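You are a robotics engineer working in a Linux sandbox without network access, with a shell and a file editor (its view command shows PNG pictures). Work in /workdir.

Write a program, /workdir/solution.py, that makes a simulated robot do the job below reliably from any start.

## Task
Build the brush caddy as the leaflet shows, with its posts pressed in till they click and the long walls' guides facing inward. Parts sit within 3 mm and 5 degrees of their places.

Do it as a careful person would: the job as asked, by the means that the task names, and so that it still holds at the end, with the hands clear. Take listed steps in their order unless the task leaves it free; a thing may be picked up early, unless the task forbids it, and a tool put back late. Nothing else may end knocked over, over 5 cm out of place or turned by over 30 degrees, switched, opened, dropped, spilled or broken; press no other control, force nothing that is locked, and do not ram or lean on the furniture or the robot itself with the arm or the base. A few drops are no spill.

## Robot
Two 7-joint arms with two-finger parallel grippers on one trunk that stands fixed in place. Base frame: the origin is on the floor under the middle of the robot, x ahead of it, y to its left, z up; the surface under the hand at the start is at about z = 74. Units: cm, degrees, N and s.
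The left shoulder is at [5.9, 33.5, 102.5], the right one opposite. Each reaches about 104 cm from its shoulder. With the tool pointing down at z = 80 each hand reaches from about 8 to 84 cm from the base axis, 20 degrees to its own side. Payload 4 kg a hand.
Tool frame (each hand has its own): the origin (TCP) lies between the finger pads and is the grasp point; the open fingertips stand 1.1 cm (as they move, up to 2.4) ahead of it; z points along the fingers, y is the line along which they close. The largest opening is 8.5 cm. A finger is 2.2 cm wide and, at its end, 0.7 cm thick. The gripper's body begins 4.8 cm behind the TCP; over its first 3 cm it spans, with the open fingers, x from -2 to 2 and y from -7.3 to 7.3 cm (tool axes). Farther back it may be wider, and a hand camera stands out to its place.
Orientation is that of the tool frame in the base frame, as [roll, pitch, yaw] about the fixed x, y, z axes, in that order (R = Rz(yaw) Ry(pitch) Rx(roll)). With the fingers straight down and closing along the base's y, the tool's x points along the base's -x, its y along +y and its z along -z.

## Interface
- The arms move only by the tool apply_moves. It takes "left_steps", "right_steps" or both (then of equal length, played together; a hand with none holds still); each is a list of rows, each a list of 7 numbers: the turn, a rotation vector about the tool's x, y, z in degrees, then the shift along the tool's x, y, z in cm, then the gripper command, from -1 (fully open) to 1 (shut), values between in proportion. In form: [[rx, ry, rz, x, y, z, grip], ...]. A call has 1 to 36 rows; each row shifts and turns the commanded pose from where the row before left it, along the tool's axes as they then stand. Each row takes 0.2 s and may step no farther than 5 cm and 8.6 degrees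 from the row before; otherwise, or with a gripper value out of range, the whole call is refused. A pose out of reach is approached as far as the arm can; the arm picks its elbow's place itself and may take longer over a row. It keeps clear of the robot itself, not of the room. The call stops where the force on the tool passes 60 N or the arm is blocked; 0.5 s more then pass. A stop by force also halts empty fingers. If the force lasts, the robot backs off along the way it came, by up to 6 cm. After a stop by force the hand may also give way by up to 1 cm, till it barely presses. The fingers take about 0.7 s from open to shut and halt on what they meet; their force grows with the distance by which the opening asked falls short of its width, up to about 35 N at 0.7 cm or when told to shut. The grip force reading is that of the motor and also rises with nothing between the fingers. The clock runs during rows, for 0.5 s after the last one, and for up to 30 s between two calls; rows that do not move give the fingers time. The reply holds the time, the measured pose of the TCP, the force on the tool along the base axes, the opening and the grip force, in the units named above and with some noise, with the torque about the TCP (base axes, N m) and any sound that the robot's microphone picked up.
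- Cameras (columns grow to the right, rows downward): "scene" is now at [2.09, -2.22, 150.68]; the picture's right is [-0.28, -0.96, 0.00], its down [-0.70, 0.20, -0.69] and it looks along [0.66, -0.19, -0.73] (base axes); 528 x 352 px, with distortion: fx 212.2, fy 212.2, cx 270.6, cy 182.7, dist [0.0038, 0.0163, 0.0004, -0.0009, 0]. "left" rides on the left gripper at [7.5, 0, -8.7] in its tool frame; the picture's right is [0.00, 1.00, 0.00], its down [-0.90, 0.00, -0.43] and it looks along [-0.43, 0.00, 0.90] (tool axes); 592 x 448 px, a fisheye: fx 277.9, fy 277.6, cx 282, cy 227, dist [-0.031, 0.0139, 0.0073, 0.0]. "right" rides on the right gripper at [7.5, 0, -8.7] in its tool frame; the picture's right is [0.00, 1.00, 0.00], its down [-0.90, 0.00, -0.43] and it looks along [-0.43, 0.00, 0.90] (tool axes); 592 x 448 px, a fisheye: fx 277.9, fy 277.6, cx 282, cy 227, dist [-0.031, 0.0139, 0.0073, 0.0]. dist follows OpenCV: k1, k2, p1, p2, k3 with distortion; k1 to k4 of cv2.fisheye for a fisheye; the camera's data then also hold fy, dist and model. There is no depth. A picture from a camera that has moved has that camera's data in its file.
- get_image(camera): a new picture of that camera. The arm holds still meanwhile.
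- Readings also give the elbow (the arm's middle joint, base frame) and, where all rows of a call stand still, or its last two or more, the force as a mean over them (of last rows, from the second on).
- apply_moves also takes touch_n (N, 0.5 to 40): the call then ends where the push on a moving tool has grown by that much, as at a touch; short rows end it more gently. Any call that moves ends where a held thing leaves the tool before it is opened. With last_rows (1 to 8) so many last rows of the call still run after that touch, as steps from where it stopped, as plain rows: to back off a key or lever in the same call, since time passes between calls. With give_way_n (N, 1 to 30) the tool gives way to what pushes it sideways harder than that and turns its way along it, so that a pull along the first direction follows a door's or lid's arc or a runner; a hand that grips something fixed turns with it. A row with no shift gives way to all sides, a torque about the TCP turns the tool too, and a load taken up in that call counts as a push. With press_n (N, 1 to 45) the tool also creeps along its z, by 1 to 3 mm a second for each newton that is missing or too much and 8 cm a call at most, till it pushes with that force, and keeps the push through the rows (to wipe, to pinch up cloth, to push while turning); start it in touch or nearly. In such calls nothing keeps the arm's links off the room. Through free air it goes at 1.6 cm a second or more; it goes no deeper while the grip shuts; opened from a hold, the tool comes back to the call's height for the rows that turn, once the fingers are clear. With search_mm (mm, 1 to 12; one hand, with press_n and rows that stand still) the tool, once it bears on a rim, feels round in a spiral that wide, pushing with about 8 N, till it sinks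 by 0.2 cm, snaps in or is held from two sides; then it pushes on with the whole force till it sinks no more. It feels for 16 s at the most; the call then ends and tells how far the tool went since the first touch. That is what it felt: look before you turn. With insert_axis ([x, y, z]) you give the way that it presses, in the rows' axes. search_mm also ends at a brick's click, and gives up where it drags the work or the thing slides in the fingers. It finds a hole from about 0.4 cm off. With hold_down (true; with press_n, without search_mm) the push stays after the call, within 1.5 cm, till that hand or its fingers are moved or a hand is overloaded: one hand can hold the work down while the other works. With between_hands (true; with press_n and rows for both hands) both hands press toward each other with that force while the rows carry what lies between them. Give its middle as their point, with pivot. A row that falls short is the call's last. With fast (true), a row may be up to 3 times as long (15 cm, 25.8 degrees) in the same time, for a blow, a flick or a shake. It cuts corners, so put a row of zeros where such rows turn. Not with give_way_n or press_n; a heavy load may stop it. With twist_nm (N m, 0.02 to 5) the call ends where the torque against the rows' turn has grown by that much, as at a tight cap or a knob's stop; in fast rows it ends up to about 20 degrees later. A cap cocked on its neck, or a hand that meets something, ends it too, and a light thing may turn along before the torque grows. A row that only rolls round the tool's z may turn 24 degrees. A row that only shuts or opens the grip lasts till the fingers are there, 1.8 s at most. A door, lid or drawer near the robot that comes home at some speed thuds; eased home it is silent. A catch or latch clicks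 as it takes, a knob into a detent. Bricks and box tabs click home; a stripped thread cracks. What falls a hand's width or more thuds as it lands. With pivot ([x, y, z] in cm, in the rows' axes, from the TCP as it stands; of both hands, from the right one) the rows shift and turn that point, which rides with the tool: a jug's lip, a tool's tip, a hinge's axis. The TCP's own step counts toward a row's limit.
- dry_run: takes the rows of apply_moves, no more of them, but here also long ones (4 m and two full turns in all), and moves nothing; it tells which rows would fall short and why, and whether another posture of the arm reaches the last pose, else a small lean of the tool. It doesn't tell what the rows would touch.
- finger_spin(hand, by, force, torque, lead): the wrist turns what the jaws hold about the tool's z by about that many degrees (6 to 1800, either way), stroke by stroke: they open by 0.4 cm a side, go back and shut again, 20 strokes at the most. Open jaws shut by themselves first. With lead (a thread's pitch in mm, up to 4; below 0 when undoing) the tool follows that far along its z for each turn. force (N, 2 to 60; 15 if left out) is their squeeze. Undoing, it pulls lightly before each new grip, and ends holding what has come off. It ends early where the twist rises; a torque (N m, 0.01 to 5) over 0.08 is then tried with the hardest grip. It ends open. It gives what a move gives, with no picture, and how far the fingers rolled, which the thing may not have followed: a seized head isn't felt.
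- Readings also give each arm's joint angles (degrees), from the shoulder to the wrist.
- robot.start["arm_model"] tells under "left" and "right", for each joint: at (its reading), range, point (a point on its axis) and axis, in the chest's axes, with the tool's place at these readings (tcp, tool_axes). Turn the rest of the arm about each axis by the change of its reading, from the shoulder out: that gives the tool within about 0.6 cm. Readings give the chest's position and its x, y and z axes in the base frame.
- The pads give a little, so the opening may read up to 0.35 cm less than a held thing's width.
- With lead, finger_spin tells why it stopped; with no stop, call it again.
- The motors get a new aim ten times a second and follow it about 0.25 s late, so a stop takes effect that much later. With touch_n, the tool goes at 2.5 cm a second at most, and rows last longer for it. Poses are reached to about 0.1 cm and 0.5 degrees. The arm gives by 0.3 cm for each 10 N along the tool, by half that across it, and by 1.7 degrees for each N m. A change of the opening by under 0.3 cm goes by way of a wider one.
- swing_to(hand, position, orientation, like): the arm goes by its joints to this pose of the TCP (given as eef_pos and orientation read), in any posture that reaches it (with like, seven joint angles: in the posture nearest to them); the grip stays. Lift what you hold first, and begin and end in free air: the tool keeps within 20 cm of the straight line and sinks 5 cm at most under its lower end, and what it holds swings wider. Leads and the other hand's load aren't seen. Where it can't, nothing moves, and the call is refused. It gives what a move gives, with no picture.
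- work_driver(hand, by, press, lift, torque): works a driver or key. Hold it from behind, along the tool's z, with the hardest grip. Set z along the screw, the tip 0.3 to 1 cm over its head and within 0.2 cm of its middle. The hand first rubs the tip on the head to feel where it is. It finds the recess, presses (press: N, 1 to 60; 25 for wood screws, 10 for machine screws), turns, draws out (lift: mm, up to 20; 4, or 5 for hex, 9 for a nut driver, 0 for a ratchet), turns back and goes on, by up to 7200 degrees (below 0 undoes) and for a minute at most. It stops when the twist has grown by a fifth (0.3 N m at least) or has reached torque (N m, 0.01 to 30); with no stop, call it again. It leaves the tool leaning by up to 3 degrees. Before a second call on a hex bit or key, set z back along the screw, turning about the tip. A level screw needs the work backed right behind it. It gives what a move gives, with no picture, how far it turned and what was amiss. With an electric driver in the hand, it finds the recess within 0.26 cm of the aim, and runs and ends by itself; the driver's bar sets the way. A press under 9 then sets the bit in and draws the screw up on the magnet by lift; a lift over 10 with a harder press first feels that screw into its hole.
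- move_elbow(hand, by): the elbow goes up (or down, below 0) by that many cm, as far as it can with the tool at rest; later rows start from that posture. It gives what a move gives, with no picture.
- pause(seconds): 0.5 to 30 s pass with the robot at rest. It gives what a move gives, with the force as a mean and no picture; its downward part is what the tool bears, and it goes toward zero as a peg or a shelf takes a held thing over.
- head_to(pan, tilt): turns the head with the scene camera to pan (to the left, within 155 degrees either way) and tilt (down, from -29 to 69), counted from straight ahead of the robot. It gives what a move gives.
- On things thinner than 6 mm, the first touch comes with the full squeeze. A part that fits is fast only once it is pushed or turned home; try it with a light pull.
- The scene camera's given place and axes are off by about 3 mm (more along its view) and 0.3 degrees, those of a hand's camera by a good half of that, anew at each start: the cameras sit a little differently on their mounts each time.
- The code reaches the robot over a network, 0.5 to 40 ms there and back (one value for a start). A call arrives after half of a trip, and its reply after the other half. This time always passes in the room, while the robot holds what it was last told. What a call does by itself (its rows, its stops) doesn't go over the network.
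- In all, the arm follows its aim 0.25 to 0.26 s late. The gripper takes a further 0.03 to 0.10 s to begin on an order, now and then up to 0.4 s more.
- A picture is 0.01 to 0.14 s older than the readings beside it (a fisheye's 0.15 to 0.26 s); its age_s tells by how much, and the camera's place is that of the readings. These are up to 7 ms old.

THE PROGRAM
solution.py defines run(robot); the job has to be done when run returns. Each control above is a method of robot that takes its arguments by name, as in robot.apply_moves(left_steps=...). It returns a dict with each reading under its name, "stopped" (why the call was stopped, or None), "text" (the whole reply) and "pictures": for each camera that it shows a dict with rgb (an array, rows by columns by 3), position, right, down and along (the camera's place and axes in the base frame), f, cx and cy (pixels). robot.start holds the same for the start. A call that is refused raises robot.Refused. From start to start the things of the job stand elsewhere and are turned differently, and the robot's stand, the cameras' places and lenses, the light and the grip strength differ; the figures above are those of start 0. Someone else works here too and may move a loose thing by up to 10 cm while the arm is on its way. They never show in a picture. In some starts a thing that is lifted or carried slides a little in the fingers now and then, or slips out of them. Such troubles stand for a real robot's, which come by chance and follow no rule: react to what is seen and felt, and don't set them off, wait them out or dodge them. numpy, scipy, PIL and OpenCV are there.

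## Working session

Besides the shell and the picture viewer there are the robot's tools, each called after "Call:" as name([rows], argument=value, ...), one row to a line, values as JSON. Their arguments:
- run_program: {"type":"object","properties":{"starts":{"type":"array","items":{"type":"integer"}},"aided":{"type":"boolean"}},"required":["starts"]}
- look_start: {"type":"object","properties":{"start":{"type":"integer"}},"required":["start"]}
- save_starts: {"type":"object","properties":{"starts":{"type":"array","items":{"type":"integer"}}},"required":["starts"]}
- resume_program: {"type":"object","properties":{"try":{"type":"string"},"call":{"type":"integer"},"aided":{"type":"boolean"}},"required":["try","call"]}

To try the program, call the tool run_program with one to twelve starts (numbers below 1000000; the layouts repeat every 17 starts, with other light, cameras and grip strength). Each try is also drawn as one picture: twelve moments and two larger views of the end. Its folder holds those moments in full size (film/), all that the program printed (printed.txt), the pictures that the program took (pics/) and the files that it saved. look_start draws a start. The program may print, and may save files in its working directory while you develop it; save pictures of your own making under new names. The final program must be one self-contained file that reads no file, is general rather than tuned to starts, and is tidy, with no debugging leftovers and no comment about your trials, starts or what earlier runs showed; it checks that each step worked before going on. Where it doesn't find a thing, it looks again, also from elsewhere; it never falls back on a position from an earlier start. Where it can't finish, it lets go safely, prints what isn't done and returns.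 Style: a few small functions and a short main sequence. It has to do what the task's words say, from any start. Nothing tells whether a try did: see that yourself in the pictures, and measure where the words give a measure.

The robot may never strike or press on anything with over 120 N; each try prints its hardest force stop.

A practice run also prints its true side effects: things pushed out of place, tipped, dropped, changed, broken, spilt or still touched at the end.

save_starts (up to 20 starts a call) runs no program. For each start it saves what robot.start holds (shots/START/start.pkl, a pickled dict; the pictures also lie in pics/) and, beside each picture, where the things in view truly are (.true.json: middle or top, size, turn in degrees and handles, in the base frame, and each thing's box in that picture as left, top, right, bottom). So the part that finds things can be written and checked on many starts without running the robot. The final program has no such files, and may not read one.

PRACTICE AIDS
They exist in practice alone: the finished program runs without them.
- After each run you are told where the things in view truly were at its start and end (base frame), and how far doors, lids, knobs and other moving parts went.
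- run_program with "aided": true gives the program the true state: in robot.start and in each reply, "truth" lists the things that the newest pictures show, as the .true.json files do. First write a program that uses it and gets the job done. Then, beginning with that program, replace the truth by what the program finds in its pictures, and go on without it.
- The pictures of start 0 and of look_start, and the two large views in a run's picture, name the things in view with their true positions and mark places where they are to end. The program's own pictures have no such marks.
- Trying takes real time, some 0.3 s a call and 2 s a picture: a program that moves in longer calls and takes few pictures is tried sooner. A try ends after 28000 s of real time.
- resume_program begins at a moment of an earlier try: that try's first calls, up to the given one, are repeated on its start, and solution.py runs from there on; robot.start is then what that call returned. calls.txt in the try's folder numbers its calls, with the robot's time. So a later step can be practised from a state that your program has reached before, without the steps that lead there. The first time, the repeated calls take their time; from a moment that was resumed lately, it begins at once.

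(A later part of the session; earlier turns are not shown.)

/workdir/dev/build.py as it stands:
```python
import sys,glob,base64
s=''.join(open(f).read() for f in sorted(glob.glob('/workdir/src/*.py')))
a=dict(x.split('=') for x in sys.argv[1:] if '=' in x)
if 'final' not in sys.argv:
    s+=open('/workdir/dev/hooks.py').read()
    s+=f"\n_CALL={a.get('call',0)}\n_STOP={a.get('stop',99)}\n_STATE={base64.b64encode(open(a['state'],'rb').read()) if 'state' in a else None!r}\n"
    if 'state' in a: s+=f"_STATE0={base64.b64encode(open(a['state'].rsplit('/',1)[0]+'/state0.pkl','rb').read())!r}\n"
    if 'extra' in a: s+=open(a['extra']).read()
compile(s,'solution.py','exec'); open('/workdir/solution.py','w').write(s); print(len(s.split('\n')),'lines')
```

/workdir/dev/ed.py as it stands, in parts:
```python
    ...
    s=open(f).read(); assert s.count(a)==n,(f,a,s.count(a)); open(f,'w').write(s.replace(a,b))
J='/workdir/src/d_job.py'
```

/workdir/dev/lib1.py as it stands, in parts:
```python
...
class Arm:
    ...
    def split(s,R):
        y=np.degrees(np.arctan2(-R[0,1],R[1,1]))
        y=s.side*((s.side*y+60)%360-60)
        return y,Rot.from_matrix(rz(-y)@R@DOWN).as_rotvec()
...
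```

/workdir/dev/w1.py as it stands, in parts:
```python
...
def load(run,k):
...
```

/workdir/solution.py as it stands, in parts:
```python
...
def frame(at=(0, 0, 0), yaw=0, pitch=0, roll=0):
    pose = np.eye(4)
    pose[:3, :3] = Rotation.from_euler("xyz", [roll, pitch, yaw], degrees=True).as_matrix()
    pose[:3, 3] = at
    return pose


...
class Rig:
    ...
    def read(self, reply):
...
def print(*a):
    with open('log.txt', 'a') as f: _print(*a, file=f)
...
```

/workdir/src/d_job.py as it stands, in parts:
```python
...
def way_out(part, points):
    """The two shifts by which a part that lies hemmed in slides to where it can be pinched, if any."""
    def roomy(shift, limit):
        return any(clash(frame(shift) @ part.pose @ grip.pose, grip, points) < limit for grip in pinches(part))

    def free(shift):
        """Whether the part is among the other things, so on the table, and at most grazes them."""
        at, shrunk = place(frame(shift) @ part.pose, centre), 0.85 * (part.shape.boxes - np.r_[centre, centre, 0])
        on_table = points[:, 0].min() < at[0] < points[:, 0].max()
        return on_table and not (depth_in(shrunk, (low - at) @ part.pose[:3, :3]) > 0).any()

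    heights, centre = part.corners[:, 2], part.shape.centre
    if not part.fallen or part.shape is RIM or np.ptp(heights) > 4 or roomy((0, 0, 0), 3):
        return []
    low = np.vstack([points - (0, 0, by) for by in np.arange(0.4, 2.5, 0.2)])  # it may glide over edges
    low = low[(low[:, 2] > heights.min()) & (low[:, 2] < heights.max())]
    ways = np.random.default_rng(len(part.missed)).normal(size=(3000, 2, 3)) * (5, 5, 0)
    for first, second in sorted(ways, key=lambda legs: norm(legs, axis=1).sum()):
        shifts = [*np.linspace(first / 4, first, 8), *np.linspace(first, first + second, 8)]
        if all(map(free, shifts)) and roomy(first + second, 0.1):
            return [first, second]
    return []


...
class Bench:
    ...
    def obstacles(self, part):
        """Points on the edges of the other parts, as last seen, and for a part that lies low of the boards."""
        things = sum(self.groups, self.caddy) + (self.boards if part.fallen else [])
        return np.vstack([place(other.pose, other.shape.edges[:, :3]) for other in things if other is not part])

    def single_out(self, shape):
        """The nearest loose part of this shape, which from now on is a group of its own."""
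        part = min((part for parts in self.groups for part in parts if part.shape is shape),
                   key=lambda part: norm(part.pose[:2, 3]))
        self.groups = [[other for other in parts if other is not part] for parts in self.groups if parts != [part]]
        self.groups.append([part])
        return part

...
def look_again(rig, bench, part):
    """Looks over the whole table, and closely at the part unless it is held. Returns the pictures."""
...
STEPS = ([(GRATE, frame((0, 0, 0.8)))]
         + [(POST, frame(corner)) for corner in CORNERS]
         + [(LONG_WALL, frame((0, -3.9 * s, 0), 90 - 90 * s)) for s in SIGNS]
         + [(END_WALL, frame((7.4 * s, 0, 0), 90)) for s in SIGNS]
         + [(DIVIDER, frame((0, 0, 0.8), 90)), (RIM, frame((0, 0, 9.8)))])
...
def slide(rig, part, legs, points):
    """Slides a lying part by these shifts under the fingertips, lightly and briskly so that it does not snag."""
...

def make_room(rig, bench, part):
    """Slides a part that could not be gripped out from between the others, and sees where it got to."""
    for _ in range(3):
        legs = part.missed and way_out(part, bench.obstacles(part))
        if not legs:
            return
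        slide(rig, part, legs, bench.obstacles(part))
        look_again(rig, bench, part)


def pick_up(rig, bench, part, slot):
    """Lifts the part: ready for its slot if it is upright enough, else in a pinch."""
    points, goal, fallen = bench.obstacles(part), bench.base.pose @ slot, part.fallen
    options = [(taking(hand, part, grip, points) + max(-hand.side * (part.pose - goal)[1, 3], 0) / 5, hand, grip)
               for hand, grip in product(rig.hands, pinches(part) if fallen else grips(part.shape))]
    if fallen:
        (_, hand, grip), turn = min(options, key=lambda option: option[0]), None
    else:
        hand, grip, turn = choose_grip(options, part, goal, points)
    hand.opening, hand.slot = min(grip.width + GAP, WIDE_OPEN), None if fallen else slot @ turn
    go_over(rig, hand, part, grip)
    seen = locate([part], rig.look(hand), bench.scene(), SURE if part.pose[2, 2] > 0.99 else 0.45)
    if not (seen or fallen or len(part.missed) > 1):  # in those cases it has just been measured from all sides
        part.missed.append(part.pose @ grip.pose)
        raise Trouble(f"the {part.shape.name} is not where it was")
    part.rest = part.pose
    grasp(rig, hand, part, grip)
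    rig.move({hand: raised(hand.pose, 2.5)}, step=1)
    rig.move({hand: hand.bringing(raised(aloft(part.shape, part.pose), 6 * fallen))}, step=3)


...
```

Call:
run_program(starts=[112,113,115,116,118,120,123,125])

```text
start 112: the program ran to its end; ended at 416 s after 202 calls; force stops 0; side effects: none; picture: runs/043_start112/film.png
truly, at the start (base frame, cm): caddy base middle [50.1, -4.4, 74.8], turned 103.0 degrees; drain grate middle [69.9, -15.7, 74.9], turned 89.0 degrees; long wall panel middle [68.3, 23.9, 78.9], turned -86.0 degrees; end wall panel middle [56.6, 28.9, 78.9], turned -86.0 degrees; long wall panel middle [62.8, 23.5, 78.9], turned -86.0 degrees; end wall panel middle [57.5, 17.3, 78.9], turned -86.0 degrees; dividing panel middle [50.6, 22.6, 78.4], turned -86.0 degrees; top rim middle [63.5, -35.1, 77.0], turned -86.0 degrees; corner post middle [71.1, -25.6, 80.2], turned -86.0 degrees; corner post middle [71.5, -31.5, 80.2], turned -86.0 degrees; corner post middle [71.9, -37.5, 80.2], turned -86.0 degrees; corner post middle [72.4, -43.5, 80.2], turned -86.0 degrees; panel rack middle [58.0, 23.2, 74.9], turned -86.0 degrees
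truly, at the end (base frame, cm): caddy base middle [50.1, -4.4, 74.8], turned 103.0 degrees; drain grate middle [69.9, -15.7, 74.9], turned 89.0 degrees; long wall panel middle [67.8, 24.0, 78.9], turned -85.0 degrees; end wall panel middle [55.9, 29.0, 78.9], turned -85.0 degrees; long wall panel middle [61.6, 24.2, 76.2], turned -85.0 degrees; end wall panel middle [57.0, 17.4, 78.9], turned -85.0 degrees; dividing panel middle [49.9, 22.7, 78.5], turned -85.0 degrees; top rim middle [63.5, -35.1, 77.0], turned -86.0 degrees; corner post middle [71.1, -25.6, 80.2], turned -86.0 degrees; corner post middle [71.5, -31.5, 80.2], turned -86.0 degrees; corner post middle [71.9, -37.5, 80.2], turned -86.0 degrees; corner post middle [72.4, -43.5, 80.2], turned -86.0 degrees; panel rack middle [57.5, 23.2, 74.9], turned -85.0 degrees; post block middle [61.7, -35.2, 75.3], turned -86.0 degrees

start 113: the program ran to its end; ended at 391 s after 186 calls; force stops 0; side effects: pc end1 is still touched; picture: runs/043_start113/film.png
truly, at the start (base frame, cm): caddy base middle [57.7, 0.0, 74.8], turned -79.0 degrees; drain grate middle [49.0, -2.9, 75.7], turned 81.0 degrees; long wall panel middle [68.0, 28.1, 78.9], turned -89.0 degrees; end wall panel middle [56.7, 33.8, 78.9], turned -89.0 degrees; long wall panel middle [62.5, 28.0, 78.9], turned -89.0 degrees; end wall panel middle [56.8, 22.2, 78.9], turned -89.0 degrees; dividing panel middle [50.3, 27.9, 78.4], turned -89.0 degrees; top rim middle [58.9, -29.1, 77.0], turned -90.0 degrees; corner post middle [67.1, -20.1, 80.2], turned -90.0 degrees; corner post middle [67.1, -26.1, 80.2], turned -90.0 degrees; corner post middle [67.1, -32.1, 80.2], turned -90.0 degrees; corner post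 middle [67.2, -38.1, 80.2], turned -90.0 degrees; post block middle [57.1, -29.1, 75.3], turned -90.0 degrees; panel rack middle [57.8, 28.0, 74.9], turned -89.0 degrees; caddy leaflet middle [86.6, -20.1, 87.3], turned -91.0 degrees
truly, at the end (base frame, cm): caddy base middle [57.7, 0.0, 74.8], turned -79.0 degrees; drain grate middle [49.0, -2.9, 75.7], turned 81.0 degrees; long wall panel middle [67.8, 28.1, 78.9], turned -89.0 degrees; end wall panel middle [56.5, 33.8, 78.9], turned -89.0 degrees; long wall panel middle [62.1, 28.0, 78.9], turned -89.0 degrees; end wall panel middle [53.0, 27.8, 76.0], turned -174.0 degrees; dividing panel middle [51.7, 28.9, 76.4], turned -54.0 degrees; top rim middle [58.9, -29.1, 77.0], turned -90.0 degrees; corner post middle [67.1, -20.1, 80.2], turned -90.0 degrees; corner post middle [67.1, -26.1, 80.2], turned -90.0 degrees; corner post middle [67.1, -32.1, 80.2], turned -90.0 degrees; corner post middle [67.2, -38.1, 80.2], turned -90.0 degrees; panel rack middle [57.4, 28.0, 74.9], turned -89.0 degrees; post block middle [57.1, -29.1, 75.3], turned -90.0 degrees; yellow dishcloth middle [85.9, 11.7, 76.7]; red napkin middle [91.5, 33.9, 75.8]

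start 115: the program ran to its end; ended at 442 s after 188 calls; force stops 0; side effects: pc long1 is still touched; picture: runs/043_start115/film.png
truly, at the start (base frame, cm): caddy base middle [52.6, 4.8, 74.8], turned -167.0 degrees; drain grate middle [70.2, -41.3, 74.9], turned -160.0 degrees; long wall panel middle [69.2, 32.0, 78.9], turned -90.0 degrees; end wall panel middle [58.0, 37.8, 78.9], turned -90.0 degrees; long wall panel middle [63.7, 32.0, 78.9], turned -90.0 degrees; end wall panel middle [58.0, 26.2, 78.9], turned -90.0 degrees; dividing panel middle [51.5, 32.0, 78.4], turned -90.0 degrees; top rim middle [60.6, -26.1, 77.0], turned -84.0 degrees; corner post middle [67.9, -16.4, 80.2], turned -84.0 degrees; corner post middle [68.5, -22.4, 80.2], turned -84.0 degrees; corner post middle [69.0, -28.3, 80.2], turned -84.0 degrees; corner post middle [69.6, -34.3, 80.2], turned -84.0 degrees; panel rack middle [59.0, 32.0, 74.9], turned -90.0 degrees; post block middle [58.8, -26.3, 75.3], turned -84.0 degrees; caddy leaflet middle [89.9, -23.4, 87.3], turned -91.0 degrees
truly, at the end (base frame, cm): caddy base middle [52.6, 4.8, 74.8], turned -167.0 degrees; drain grate middle [70.2, -41.3, 74.9], turned -160.0 degrees; long wall panel middle [69.2, 32.0, 78.9], turned -90.0 degrees; end wall panel middle [57.8, 37.8, 78.9], turned -90.0 degrees; long wall panel middle [63.7, 24.0, 76.2], turned -91.0 degrees; end wall panel middle [58.0, 26.2, 78.9], turned -90.0 degrees; dividing panel middle [51.5, 32.0, 78.4], turned -90.0 degrees; top rim middle [60.6, -26.1, 77.0], turned -84.0 degrees; corner post middle [67.9, -16.4, 80.2], turned -84.0 degrees; corner post middle [68.5, -22.4, 80.2], turned -84.0 degrees; corner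 post middle [69.0, -28.3, 80.2], turned -84.0 degrees; corner post middle [69.6, -34.3, 80.2], turned -84.0 degrees; panel rack middle [59.0, 32.0, 74.9], turned -90.0 degrees; yellow dishcloth middle [86.1, 16.5, 76.5]; red napkin middle [91.5, 39.0, 75.8]; post block middle [58.8, -26.3, 75.3], turned -84.0 degrees

start 116: the program ran to its end; ended at 394 s after 178 calls; force stops 0; side effects: none; picture: runs/043_start116/film.png
truly, at the start (base frame, cm): caddy base middle [60.4, -3.9, 74.8], turned 178.0 degrees; drain grate middle [42.5, 4.2, 74.9], turned 167.0 degrees; long wall panel middle [64.2, 32.0, 78.9], turned -90.0 degrees; end wall panel middle [53.0, 37.8, 78.9], turned -90.0 degrees; long wall panel middle [58.7, 32.0, 78.9], turned -90.0 degrees; end wall panel middle [53.0, 26.2, 78.9], turned -90.0 degrees; dividing panel middle [46.5, 32.0, 78.4], turned -90.0 degrees; top rim middle [52.6, -26.2, 77.0], turned -87.0 degrees; corner post middle [60.2, -16.8, 80.2], turned -87.0 degrees; corner post middle [60.6, -22.7, 80.2], turned -87.0 degrees; corner post middle [60.9, -28.7, 80.2], turned -87.0 degrees; corner post middle [61.2, -34.7, 80.2], turned -87.0 degrees; post block middle [50.8, -26.3, 75.3], turned -87.0 degrees; panel rack middle [54.0, 32.0, 74.9], turned -90.0 degrees; caddy leaflet middle [83.1, -12.8, 87.3], turned -87.0 degrees
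truly, at the end (base frame, cm): caddy base middle [60.4, -3.9, 74.8], turned 178.0 degrees; drain grate middle [42.5, 4.2, 74.9], turned 167.0 degrees; long wall panel middle [64.2, 32.0, 78.9], turned -90.0 degrees; end wall panel middle [52.8, 37.8, 78.9], turned -90.0 degrees; long wall panel middle [55.9, 32.8, 78.6], turned -90.0 degrees; end wall panel middle [52.8, 26.3, 78.9], turned -90.0 degrees; dividing panel middle [46.3, 32.0, 78.5], turned -90.0 degrees; top rim middle [52.6, -26.2, 77.0], turned -87.0 degrees; corner post middle [60.2, -16.8, 80.2], turned -87.0 degrees; corner post middle [60.6, -22.7, 80.2], turned -87.0 degrees; corner post middle [60.9, -28.7, 80.2], turned -87.0 degrees; corner post middle [61.2, -34.7, 80.2], turned -87.0 degrees; panel rack middle [54.0, 32.0, 74.9], turned -90.0 degrees; post block middle [50.8, -26.3, 75.3], turned -87.0 degrees; yellow dishcloth middle [81.1, 19.0, 75.9]; red napkin middle [86.5, 38.9, 75.8]

start 118: the program ran to its end; ended at 407 s after 174 calls; force stops 0; side effects: none; picture: runs/043_start118/film.png
truly, at the start (base frame, cm): caddy base middle [55.0, 4.4, 74.8], turned -83.0 degrees; drain grate middle [55.2, -7.3, 75.7], turned -152.0 degrees; long wall panel middle [64.2, 32.0, 78.9], turned -90.0 degrees; end wall panel middle [53.0, 37.8, 78.9], turned -90.0 degrees; long wall panel middle [58.7, 32.0, 78.9], turned -90.0 degrees; end wall panel middle [53.0, 26.2, 78.9], turned -90.0 degrees; dividing panel middle [46.5, 32.0, 78.4], turned -90.0 degrees; top rim middle [55.8, -26.0, 77.0], turned -90.0 degrees; corner post middle [64.0, -17.0, 80.2], turned -90.0 degrees; corner post middle [64.0, -23.0, 80.2], turned -90.0 degrees; corner post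 middle [64.0, -29.0, 80.2], turned -90.0 degrees; corner post middle [64.0, -35.0, 80.2], turned -90.0 degrees; panel rack middle [54.0, 32.0, 74.9], turned -90.0 degrees; post block middle [54.0, -26.0, 75.3], turned -90.0 degrees; red napkin middle [86.5, 38.9, 75.8]; yellow dishcloth middle [81.1, 16.4, 76.5]
truly, at the end (base frame, cm): caddy base middle [55.0, 4.4, 74.8], turned -83.0 degrees; drain grate middle [55.2, -7.3, 75.7], turned -152.0 degrees; long wall panel middle [64.3, 32.0, 78.9], turned -90.0 degrees; end wall panel middle [52.8, 37.8, 78.9], turned -90.0 degrees; long wall panel middle [58.7, 28.6, 76.2], turned -90.0 degrees; end wall panel middle [52.8, 26.2, 78.9], turned -90.0 degrees; dividing panel middle [46.5, 32.0, 78.4], turned -90.0 degrees; top rim middle [55.8, -26.0, 77.0], turned -90.0 degrees; corner post middle [64.0, -17.0, 80.2], turned -90.0 degrees; corner post middle [64.0, -23.0, 80.2], turned -90.0 degrees; corner post middle [64.0, -29.0, 80.2], turned -90.0 degrees; corner post middle [64.0, -35.0, 80.2], turned -90.0 degrees; post block middle [54.0, -26.0, 75.3], turned -90.0 degrees; panel rack middle [54.0, 32.0, 74.9], turned -90.0 degrees

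start 120: the program ran to its end; ended at 389 s after 179 calls; force stops 0; side effects: none; picture: runs/043_start120/film.png
truly, at the start (base frame, cm): caddy base middle [48.4, -11.8, 74.8], turned -6.0 degrees; drain grate middle [48.6, -51.3, 75.7], turned 14.0 degrees; long wall panel middle [59.2, 22.0, 78.9], turned -90.0 degrees; end wall panel middle [48.0, 27.8, 78.9], turned -90.0 degrees; long wall panel middle [53.7, 22.0, 78.9], turned -90.0 degrees; end wall panel middle [48.0, 16.2, 78.9], turned -90.0 degrees; dividing panel middle [41.5, 22.0, 78.4], turned -90.0 degrees; top rim middle [48.8, -34.7, 77.0], turned -95.0 degrees; corner post middle [57.8, -26.5, 80.2], turned -95.0 degrees; corner post middle [57.2, -32.5, 80.2], turned -95.0 degrees; corner post middle [56.7, -38.5, 80.2], turned -95.0 degrees; corner post middle [56.1, -44.4, 80.2], turned -95.0 degrees; panel rack middle [49.0, 22.0, 74.9], turned -90.0 degrees; post block middle [47.0, -34.6, 75.3], turned -95.0 degrees; caddy leaflet middle [79.3, -27.8, 87.3], turned -95.0 degrees; yellow dishcloth middle [76.1, 6.5, 76.5]
truly, at the end (base frame, cm): caddy base middle [48.4, -11.8, 74.8], turned -6.0 degrees; drain grate middle [48.6, -51.3, 75.7], turned 14.0 degrees; long wall panel middle [59.3, 22.0, 78.9], turned -90.0 degrees; end wall panel middle [47.8, 27.9, 78.9], turned -90.0 degrees; long wall panel middle [53.4, 16.7, 76.2], turned -90.0 degrees; end wall panel middle [47.8, 16.2, 78.9], turned -90.0 degrees; dividing panel middle [41.5, 22.0, 78.4], turned -90.0 degrees; top rim middle [48.8, -34.7, 77.0], turned -95.0 degrees; corner post middle [57.8, -26.5, 80.2], turned -95.0 degrees; corner post middle [57.2, -32.5, 80.2], turned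 -95.0 degrees; corner post middle [56.7, -38.5, 80.2], turned -95.0 degrees; corner post middle [56.1, -44.4, 80.2], turned -95.0 degrees; panel rack middle [49.0, 22.0, 74.9], turned -90.0 degrees; yellow dishcloth middle [76.1, 6.5, 76.5]; red napkin middle [81.5, 29.0, 75.8]; post block middle [47.0, -34.6, 75.3], turned -95.0 degrees

start 123: the program ran to its end; ended at 462 s after 231 calls; force stops 0; side effects: none; picture: runs/043_start123/film.png
truly, at the start (base frame, cm): caddy base middle [55.4, 3.0, 74.8], turned 126.0 degrees; drain grate middle [46.9, -33.2, 76.5], turned -179.0 degrees; long wall panel middle [69.2, 32.0, 78.9], turned -90.0 degrees; end wall panel middle [58.0, 37.8, 78.9], turned -90.0 degrees; long wall panel middle [63.7, 32.0, 78.9], turned -90.0 degrees; end wall panel middle [58.0, 26.2, 78.9], turned -90.0 degrees; dividing panel middle [51.5, 32.0, 78.4], turned -90.0 degrees; top rim middle [59.0, -26.6, 77.0], turned -85.0 degrees; corner post middle [66.3, -16.8, 80.2], turned -85.0 degrees; corner post middle [66.8, -22.8, 80.2], turned -85.0 degrees; corner post middle [67.4, -28.8, 80.2], turned -85.0 degrees; corner post middle [68.0, -34.7, 80.2], turned -85.0 degrees; panel rack middle [59.0, 32.0, 74.9], turned -90.0 degrees; post block middle [57.2, -26.7, 75.3], turned -85.0 degrees
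truly, at the end (base frame, cm): caddy base middle [55.4, 3.0, 74.8], turned 126.0 degrees; drain grate middle [46.9, -33.2, 76.5], turned -179.0 degrees; long wall panel middle [69.3, 32.0, 78.9], turned -90.0 degrees; end wall panel middle [58.0, 37.8, 78.9], turned -90.0 degrees; long wall panel middle [63.8, 32.2, 78.9], turned -90.0 degrees; end wall panel middle [52.4, 24.2, 76.0], turned -90.0 degrees; dividing panel middle [51.7, 32.1, 78.5], turned -90.0 degrees; top rim middle [59.0, -26.6, 77.0], turned -85.0 degrees; corner post middle [66.3, -16.8, 80.2], turned -85.0 degrees; corner post middle [66.8, -22.8, 80.2], turned -85.0 degrees; corner post middle [67.4, -28.8, 80.2], turned -85.0 degrees; corner post middle [68.0, -34.7, 80.2], turned -85.0 degrees; panel rack middle [59.0, 32.0, 74.9], turned -90.0 degrees; yellow dishcloth middle [86.1, 16.5, 76.5]; post block middle [57.2, -26.7, 75.3], turned -85.0 degrees; red napkin middle [91.5, 39.0, 75.8]

start 125: the program ran to its end; ended at 411 s after 214 calls; force stops 0; side effects: none; picture: runs/043_start125/film.png
truly, at the start (base frame, cm): caddy base middle [49.5, -8.7, 74.8], turned 173.0 degrees; drain grate middle [47.8, -5.0, 76.5], turned -159.0 degrees; long wall panel middle [64.2, 22.0, 78.9], turned -90.0 degrees; end wall panel middle [53.0, 27.8, 78.9], turned -90.0 degrees; long wall panel middle [58.7, 22.0, 78.9], turned -90.0 degrees; end wall panel middle [53.0, 16.2, 78.9], turned -90.0 degrees; dividing panel middle [46.5, 22.0, 78.4], turned -90.0 degrees; top rim middle [57.3, -35.3, 77.0], turned -86.0 degrees; corner post middle [64.9, -25.7, 80.2], turned -86.0 degrees; corner post middle [65.3, -31.7, 80.2], turned -86.0 degrees; corner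 post middle [65.7, -37.7, 80.2], turned -86.0 degrees; corner post middle [66.0, -43.7, 80.2], turned -86.0 degrees; panel rack middle [54.0, 22.0, 74.9], turned -90.0 degrees; post block middle [55.5, -35.4, 75.3], turned -86.0 degrees; caddy leaflet middle [86.6, -30.6, 87.3], turned -88.0 degrees; yellow dishcloth middle [81.1, 6.5, 76.5]
truly, at the end (base frame, cm): caddy base middle [49.5, -8.7, 74.8], turned 173.0 degrees; drain grate middle [47.8, -5.0, 76.5], turned -159.0 degrees; long wall panel middle [64.2, 22.0, 78.9], turned -90.0 degrees; end wall panel middle [53.2, 27.8, 78.9], turned -90.0 degrees; long wall panel middle [58.2, 22.6, 76.2], turned -93.0 degrees; end wall panel middle [53.0, 16.3, 78.9], turned -90.0 degrees; dividing panel middle [46.5, 22.1, 78.4], turned -90.0 degrees; top rim middle [57.3, -35.3, 77.0], turned -86.0 degrees; corner post middle [64.9, -25.7, 80.2], turned -86.0 degrees; corner post middle [65.3, -31.7, 80.2], turned -86.0 degrees; corner post middle [65.7, -37.7, 80.2], turned -86.0 degrees; corner post middle [66.0, -43.7, 80.2], turned -86.0 degrees; panel rack middle [54.0, 22.0, 74.9], turned -90.0 degrees; post block middle [55.5, -35.4, 75.3], turned -86.0 degrees; yellow dishcloth middle [81.1, 6.5, 76.5]; red napkin middle [86.5, 29.0, 75.8]
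```

```bash
cd /workdir; cp dev/solution_039.py solution.py; for d in runs/043_*; do echo "== $d"; grep -E "^STEP|^DROP|RECOVERED|FAILED|Looking|^  near|WAY|^  grip|Error" $d/log.txt | sed -E 's/ +/ /g; s/Looking again, since the//; s/(grip.*\] [0-9.]+) \[.*/\1/' | cut -c1-90; done
```

```text
== runs/043_start112
STEP 9 divider after call 18
 grip left [-0. 0. 6.73 0. -0. 0. ] 0.4
DROP [ 51.36 22.22 81.88 -0. 0. -86.1 ]
 divider slipped out.
 near divider True 0.94 [ 50.33 22.02 75.84 -59.15 -1.63 -85.93] 7.3
 near divider True 0.94 [ 50.33 22.02 75.84 -59.15 -1.66 -85.95] 11.7
 grip left [ 0. -0.66 2.09 0. -59.15 90. ] 7.2
 grip right [-0. 0. 6.73 0. -0. 0. ] 0.4
RECOVERED divider
STEP 5 long wall after call 116
 grip left [ 0. 0.25 7.64 0. -0. 180. ] 0.9
DROP [62.18 24.04 84.85 0.2 0.5 94. ]
 long wall slipped out.
 near long wall True 0.91 [ 63.03 24.2 75.8 -45.99 -1.03 94.02] 12.8
 near long wall True 0.93 [ 63.02 24.2 75.81 -46.07 -0.96 94.03] 24.9
 grip left [ 4.15 -0. 7.82 0. -12. 180. ] 0.4
 long wall was not gripped.
== runs/043_start113
STEP 7 end wall after call 18
 grip left [ -0.15 0. 7.82 0. -12. 0. ] 0.4
DROP [55.51 23. 80.82 -0.49 0.1 90.4 ]
 end wall slipped out.
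 near end wall True 0.91 [ 58.71 21.32 76. -90.03 0.07 69.97] 15.9
 near end wall True 0.9 [ 58.71 21.33 76.01 -90.27 -0.18 69.98] 29.8
 grip left [ 0. -0.94 2. 180. -89.73 -90. ] 6.6
 grip right [-0. 0. 7.63 0. -0. 0. ] 0.4
RECOVERED end wall
STEP 9 divider after call 113
 grip left [-0. 0. 6.73 0. -0. 0. ] 0.4
DROP [ 50.59 28.56 84.46 0.1 -0.4 -89.2 ]
 divider slipped out.
 near divider True 0.95 [ 48.58 26.55 76.48 -90.67 0.37 -54.3 ] 7.1
 near divider True 0.96 [ 48.58 26.55 76.48 -90.62 0.3 -54.28] 12.0
 grip left [ 0. -0.74 1.53 180. -77.38 -90. ] 7.2
== runs/043_start115
STEP 5 long wall after call 18
 grip left [-0. 0.25 7.64 0. -0. 0. ] 0.9
DROP [65.07 30.46 80.97 0. -0.4 90.5 ]
 long wall slipped out.
 near long wall True 0.96 [ 67.17 30.21 76.5 -89.78 -0.08 90.28] 13.9
 near long wall True 0.96 [ 67.19 30.2 76.48 -89.59 -0.19 90.35] 20.3
 grip left [ -5.05 -0.39 4.3 90. 0. -11.81] 8.6
 long wall was not gripped.
 near long wall True 0.94 [ 67.21 30.21 76.46 -89.4 -0.25 90.39] 9.9
 WAY [ 0.28 -1.09 0. 1.91 -2.43 -0. ] 1.1
 near long wall True 0.95 [ 67.9 28.69 76.46 -89.51 0. 88.3 ] 10.0
 WAY [-0.36 -4.96 -0. 0.53 -0.72 0. ] 4.8
 near long wall True 0.95 [ 67.99 23.98 76.46 -89.3 -0.01 88.96] 11.5
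 WAY [ 0.15 0.13 -0. -0.19 -1.17 0. ] 0.2
== runs/043_start116
STEP 7 end wall after call 18
 grip left [ -0.41 0. 8.08 0. -34. 0. ] 0.4
DROP [53.63 26.49 80.6 0. -0.2 90.5 ]
 end wall slipped out.
 near end wall True 0.91 [ 54.71 25.05 75.96 -90.24 0.3 69. ] 15.5
 near end wall True 0.91 [ 54.7 25.05 75.99 -90.49 0.14 69.01] 28.9
 grip left [ 0. -0.94 1.99 180. -89.51 -90. ] 6.6
 grip right [ -0.3 0. 7.97 0. -24. 0. ] 0.4
RECOVERED end wall
STEP 5 long wall after call 112
 grip left [ -0.15 0.25 7.83 0. -12. 0. ] 0.9
DROP [57.63 32.83 85.21 0. -0.3 90.1 ]
 long wall slipped out.
 near long wall True 0.9 [ 59.16 32.79 75.8 -46.43 -0.39 89.8 ] 16.3
 near long wall True 0.91 [ 59.16 32.8 75.8 -46.47 -0.47 89.81] 31.3
== runs/043_start118
STEP 5 long wall after call 18
 grip left [-0. 0.25 7.64 0. -0. 0. ] 0.9
DROP [59.85 30.37 79.51 0.1 0. 89.7 ]
 long wall slipped out.
 near long wall True 0.95 [ 61.88 30.45 76.47 -90.24 0.06 89.66] 16.3
 near long wall True 0.96 [ 61.87 30.45 76.49 -90.45 0.02 89.67] 28.0
 grip left [-5. -0.39 4.3 90. 0. -0.02] 8.6
 long wall was not gripped.
 near long wall True 0.96 [ 61.87 30.46 76.47 -90.29 0.06 89.64] 15.6
 WAY [ 0.28 -1.09 0. 1.91 -2.43 -0. ] 1.4
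 near long wall True 0.96 [ 62.66 29.45 76.45 -90.08 0.08 90.09] 18.1
 WAY [ 0.04 -0.57 -0. 1.34 -2.61 -0. ] 1.3
== runs/043_start120
STEP 5 long wall after call 18
 grip left [ -0.15 0.25 7.83 0. -12. 0. ] 0.9
DROP [52.69 19.9 80.7 -0.1 -0.2 89.48]
 long wall slipped out.
 near long wall True 0.95 [ 57.14 19.76 76.43 -89.59 -0.02 90.63] 16.2
 near long wall True 0.96 [ 57.15 19.76 76.43 -89.7 0.01 90.61] 28.2
 grip left [ 4.95 -0.39 4.3 90. 0. -12.01] 8.6
 long wall was not gripped.
 near long wall True 0.96 [ 57.15 19.77 76.41 -89.5 0.03 90.56] 17.8
 WAY [ 0.04 -0.57 -0. 1.34 -2.61 -0. ] 1.1
 near long wall True 0.94 [ 58.01 17.75 76.46 -89.76 -0.07 90.17] 20.0
 WAY [ 0.51 -0.16 -0. -0.35 -1.13 0. ] 0.3
== runs/043_start123
STEP 5 long wall after call 18
 grip left [ 0. 0.25 7.64 0. -0. 180. ] 0.9
DROP [63.54 32.72 84.83 0. 0.2 90. ]
 long wall slipped out.
 near long wall True 0.85 [63.43 32.72 75.76 -0.3 -0.05 90.07] 11.7
 near long wall True 0.83 [63.42 32.72 75.76 -0.21 -0.06 89.99] 18.9
 grip left [ 0. 0.25 7.64 0. -0. 180. ] 0.9
RECOVERED long wall
STEP 9 divider after call 88
 grip left [-0. 0. 6.73 0. -0. 0. ] 0.4
DROP [ 52.93 31.79 83.25 0.2 0.2 -89.8 ]
 divider slipped out.
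 near divider True 0.87 [ 52.96 31.69 75.81 -0.01 0. -89.89] 5.3
 near divider True 0.85 [ 52.96 31.7 75.81 -0.1 0.04 -89.9 ] 9.9
 grip left [-0. 0. 6.73 0. -0. 0. ] 0.4
RECOVERED divider
STEP 7 end wall after call 171
 grip left [ -0.15 0. 7.82 0. -12. 0. ] 0.4
DROP [56.89 25.03 83.9 0.2 0.2 90.24]
 end wall slipped out.
 near end wall True 0.88 [ 56.71 24.25 75.95 -90.42 0.62 90.13] 16.6
== runs/043_start125
STEP 9 divider after call 18
 grip left [-0. 0. 6.73 0. -0. 0. ] 0.4
DROP [ 47.57 20.68 84.47 -0.1 0.1 -90.1 ]
 divider slipped out.
 near divider True 0.91 [ 45.5 22.03 76.05 -90.47 0.01 -112.5 ] 6.7
 near divider True 0.91 [ 45.5 22.03 76.06 -90.56 -0.04 -112.49] 10.6
 grip left [ 0. -0.76 1.69 180. 89.44 90. ] 7.2
 grip right [-0. 0. 6.73 0. -0. 0. ] 0.4
RECOVERED divider
STEP 7 end wall after call 113
 end wall is not where it was.
 near end wall True 0.94 [52.92 16.16 74.59 3.5 -0.01 90.27] 16.2
 grip left [ 0.15 0. 7.82 0. 12. 0. ] 0.4
RECOVERED end wall
STEP 5 long wall after call 167
 grip left [-0. 0.25 7.64 0. -0. 0. ] 0.9
DROP [60.23 22.81 83.39 -0.3 0.1 90. ]
 long wall slipped out.
 near long wall True 0.83 [ 62.46 22.34 76.49 -89.56 -0.21 86.56] 19.5
```

```bash
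cd /workdir; cmp solution.py dev/solution_039.py && echo "solution.py is the tested build"; for n in 115 118 120; do echo == $n; grep -E "press_n|WAY|^  near" runs/043_start$n/log.txt | sed -E 's/ +/ /g' | cut -c1-130 | tail -n +3; done
```

```text
solution.py is the tested build
== 115
 near long wall True 0.94 [ 67.21 30.21 76.46 -89.4 -0.25 90.39] 9.9
 WAY [ 0.28 -1.09 0. 1.91 -2.43 -0. ] 1.1
 #117 t284.8 apply [1] {'press_n': 3} l [63.06, 29.08, 79.11] F[-0.3, 0.0, 0.2] w0.16 stopped in row 1 (left hand): the held thing
 #118 t285.7 apply [2] {'press_n': 3} l [65.02, 26.62, 79.02] F[-0.2, -0.6, 2.2] w0.19 
 near long wall True 0.95 [ 67.9 28.69 76.46 -89.51 0. 88.3 ] 10.0
 WAY [-0.36 -4.96 -0. 0.53 -0.72 0. ] 4.8
 #153 t364.7 apply [2] {'press_n': 3} l [63.17, 23.84, 79.1] F[-0.2, -0.6, 4.3] w0.14 
 #154 t365.4 apply [1] {'press_n': 3} l [63.7, 23.12, 79.07] F[0.1, 0.4, 3.5] w0.14 
 near long wall True 0.95 [ 67.99 23.98 76.46 -89.3 -0.01 88.96] 11.5
 WAY [ 0.15 0.13 -0. -0.19 -1.17 0. ] 0.2
== 118
 near long wall True 0.96 [ 61.87 30.46 76.47 -90.29 0.06 89.64] 15.6
 WAY [ 0.28 -1.09 0. 1.91 -2.43 -0. ] 1.4
 #126 t308.4 apply [1] {'press_n': 3} l [57.84, 29.33, 79.09] F[-0.5, 0.7, 2.3] w0.26 
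 #127 t309.3 apply [2] {'press_n': 3} l [59.79, 26.8, 78.97] F[-1.2, -0.2, 0.4] w0.18 
 near long wall True 0.96 [ 62.66 29.45 76.45 -90.08 0.08 90.09] 18.1
 WAY [ 0.04 -0.57 -0. 1.34 -2.61 -0. ] 1.3
 #168 t393.4 apply [1] {'press_n': 3} l [58.49, 28.93, 79.11] F[-0.2, 0.0, 2.4] w0.36 
 #169 t394.3 apply [2] {'press_n': 3} l [59.71, 26.23, 79.06] F[-1.1, -0.6, 2.7] w0.36 
== 120
 near long wall True 0.96 [ 57.15 19.77 76.41 -89.5 0.03 90.56] 17.8
 WAY [ 0.04 -0.57 -0. 1.34 -2.61 -0. ] 1.1
 #132 t296.8 apply [1] {'press_n': 3} l [52.99, 19.23, 79.1] F[0.3, 0.2, 1.5] w0.3 
 #133 t297.8 apply [2] {'press_n': 3} l [54.38, 16.59, 79.1] F[-0.3, 1.3, 3.5] w0.3 
 near long wall True 0.94 [ 58.01 17.75 76.46 -89.76 -0.07 90.17] 20.0
 WAY [ 0.51 -0.16 -0. -0.35 -1.13 0. ] 0.3
 #177 t387.4 apply [1] {'press_n': 3} l [54.21, 17.54, 79.11] F[-0.5, -0.7, 2.1] w0.19 
 #178 t388.1 apply [1] {'press_n': 3} l [53.9, 16.43, 79.12] F[-0.6, 0.3, 2.5] w0.19 
```

```bash
cd /workdir; python3 - <<'E'
p='src/d_job.py'; s=open(p).read()
def sub(a,b):
    global s
    assert s.count(a)==1,a; s=s.replace(a,b)
a=s.index('def make_room'); b=s.index('def pick_up'); s=s[:a]+s[b:]
sub('''        make_room(rig, bench, part)
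''','''        legs = part.missed and way_out(part, bench.obstacles(part))
        if legs:
            slide(rig, part, legs, bench.obstacles(part))
            look_again(rig, bench, part)
''')
sub('''        if all(map(free, shifts)) and roomy(first + second, 0.1):
''','''        if all(map(free, shifts)) and roomy(0.65 * shifts[-1], 3) and roomy(shifts[-1], 0.1):  # it may lag behind
''')
open(p,'w').write(s)
E
cat > dev/w9.py <<'E'
__name__='x'; exec(open('dev/w1.py').read().split('for run in')[0])
for run,k,v in (('043_start115',5,[67.21,30.21,76.46,-89.4,-0.25,90.39]),('043_start118',5,[61.87,30.46,76.47,-90.29,0.06,89.64]),('043_start120',5,[57.15,19.77,76.41,-89.5,0.03,90.56]),('036_start111',5,[71.32,38.24,76.4,-88.77,0.05,93.16]),('035_start1',8,[53.04,-3.06,74.2,-89.91,-1.49,82.86]),('043_start125',5,[62.46,22.34,76.49,-89.56,-0.21,86.56]))[int(sys.argv[1])::2]:
    b=load('runs/'+run,k); p=b.single_out(STEPS[k][0]); p.pose=frame(v[:3],*v[3:][::-1]); p.missed=[np.eye(4)]; t=time.time()
    print(run,np.array(way_out(p,b.obstacles(p))).ravel(),round(time.time()-t),flush=True)
E
for i in 0 1; do OMP_NUM_THREADS=1 timeout 45 python3 dev/w9.py $i & done; wait; python3 dev/build.py final; diff dev/solution_039.py solution.py; awk 'length>120' solution.py
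```

```text
1216 lines
747c747
<         if all(map(free, shifts)) and roomy(first + second, 0.1):
---
>         if all(map(free, shifts)) and roomy(0.65 * shifts[-1], 3) and roomy(shifts[-1], 0.1):  # it may lag behind
825a826
> IN_SLOT = (0.2, 0.2, 0.05, 4, 1, 1)
853,855c854,856
<         """Points on the edges of the other parts and, for a part that lies low, of the boards."""
<         others = [other for other in self.scene() if other is not part] + (self.boards if part.fallen else [])
<         return np.vstack([place(other.pose, other.shape.edges[:, :3]) for other in others])
---
>         """Points on the edges of the other parts, as last seen, and for a part that lies low of the boards."""
>         things = sum(self.groups, self.caddy) + (self.boards if part.fallen else [])
>         return np.vstack([place(other.pose, other.shape.edges[:, :3]) for other in things if other is not part])
957a959,961
>     for part in sum(missing, []):
>         if part.stands and part not in bench.caddy:  # after a knock each leans its own way in its slot
>             part.found = fit_best([part], views, [np.eye(4)], IN_SLOT, bench.scene())
1030c1034
<     """Slides a lying part by these shifts, under the lightly pressing fingertips."""
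---
>     """Slides a lying part by these shifts under the fingertips, lightly and briskly so that it does not snag."""
1039c1043
<             rig.move({hand: frame(leg) @ hand.pose}, step=0.5, press_n=5)
---
>             rig.move({hand: frame(leg) @ hand.pose}, step=2.5, press_n=3)
Traceback (most recent call last):
Traceback (most recent call last):
  File "/workdir/dev/w9.py", line 3, in <module>
    b=load('runs/'+run,k); p=b.single_out(STEPS[k][0]); p.pose=frame(v[:3],*v[3:][::-1]); p.missed=[np.eye(4)]; t=time.time()
  File "/workdir/dev/w9.py", line 3, in <module>
    b=load('runs/'+run,k); p=b.single_out(STEPS[k][0]); p.pose=frame(v[:3],*v[3:][::-1]); p.missed=[np.eye(4)]; t=time.time()
  File "<string>", line 6, in load
  File "<string>", line 6, in load
FileNotFoundError: [Errno 2] No such file or directory: 'runs/043_start115/state0.pkl'
FileNotFoundError: [Errno 2] No such file or directory: 'runs/043_start118/state0.pkl'
```

```bash
cd /workdir; for n in 115 118 120; do cp runs/043_start$n/state5.pkl runs/043_start$n/state0.pkl; done; cp runs/043_start125/state9.pkl runs/043_start125/state0.pkl; for i in 0 1; do OMP_NUM_THREADS=1 timeout 35 python3 dev/w9.py $i & done; wait; cp solution.py dev/solution_044.py
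```

```text
043_start118 [ 0.1 -0.9  0.   2.3 -6.6 -0. ] 5
043_start115 [ 1.  -7.3  0.   0.9 -2.8 -0. ] 9
043_start120 [ 0.3 -1.1  0.   1.9 -2.4 -0. ] 1
035_start1 [-0.1  0.2  0.   2.1  3.6  0. ] 2
036_start111 [ 0.3 -6.4 -0.  -0.  -2.9 -0. ] 9
043_start125 [ 1.4 -5.2 -0.   0.6 -4.7 -0. ] 9
```

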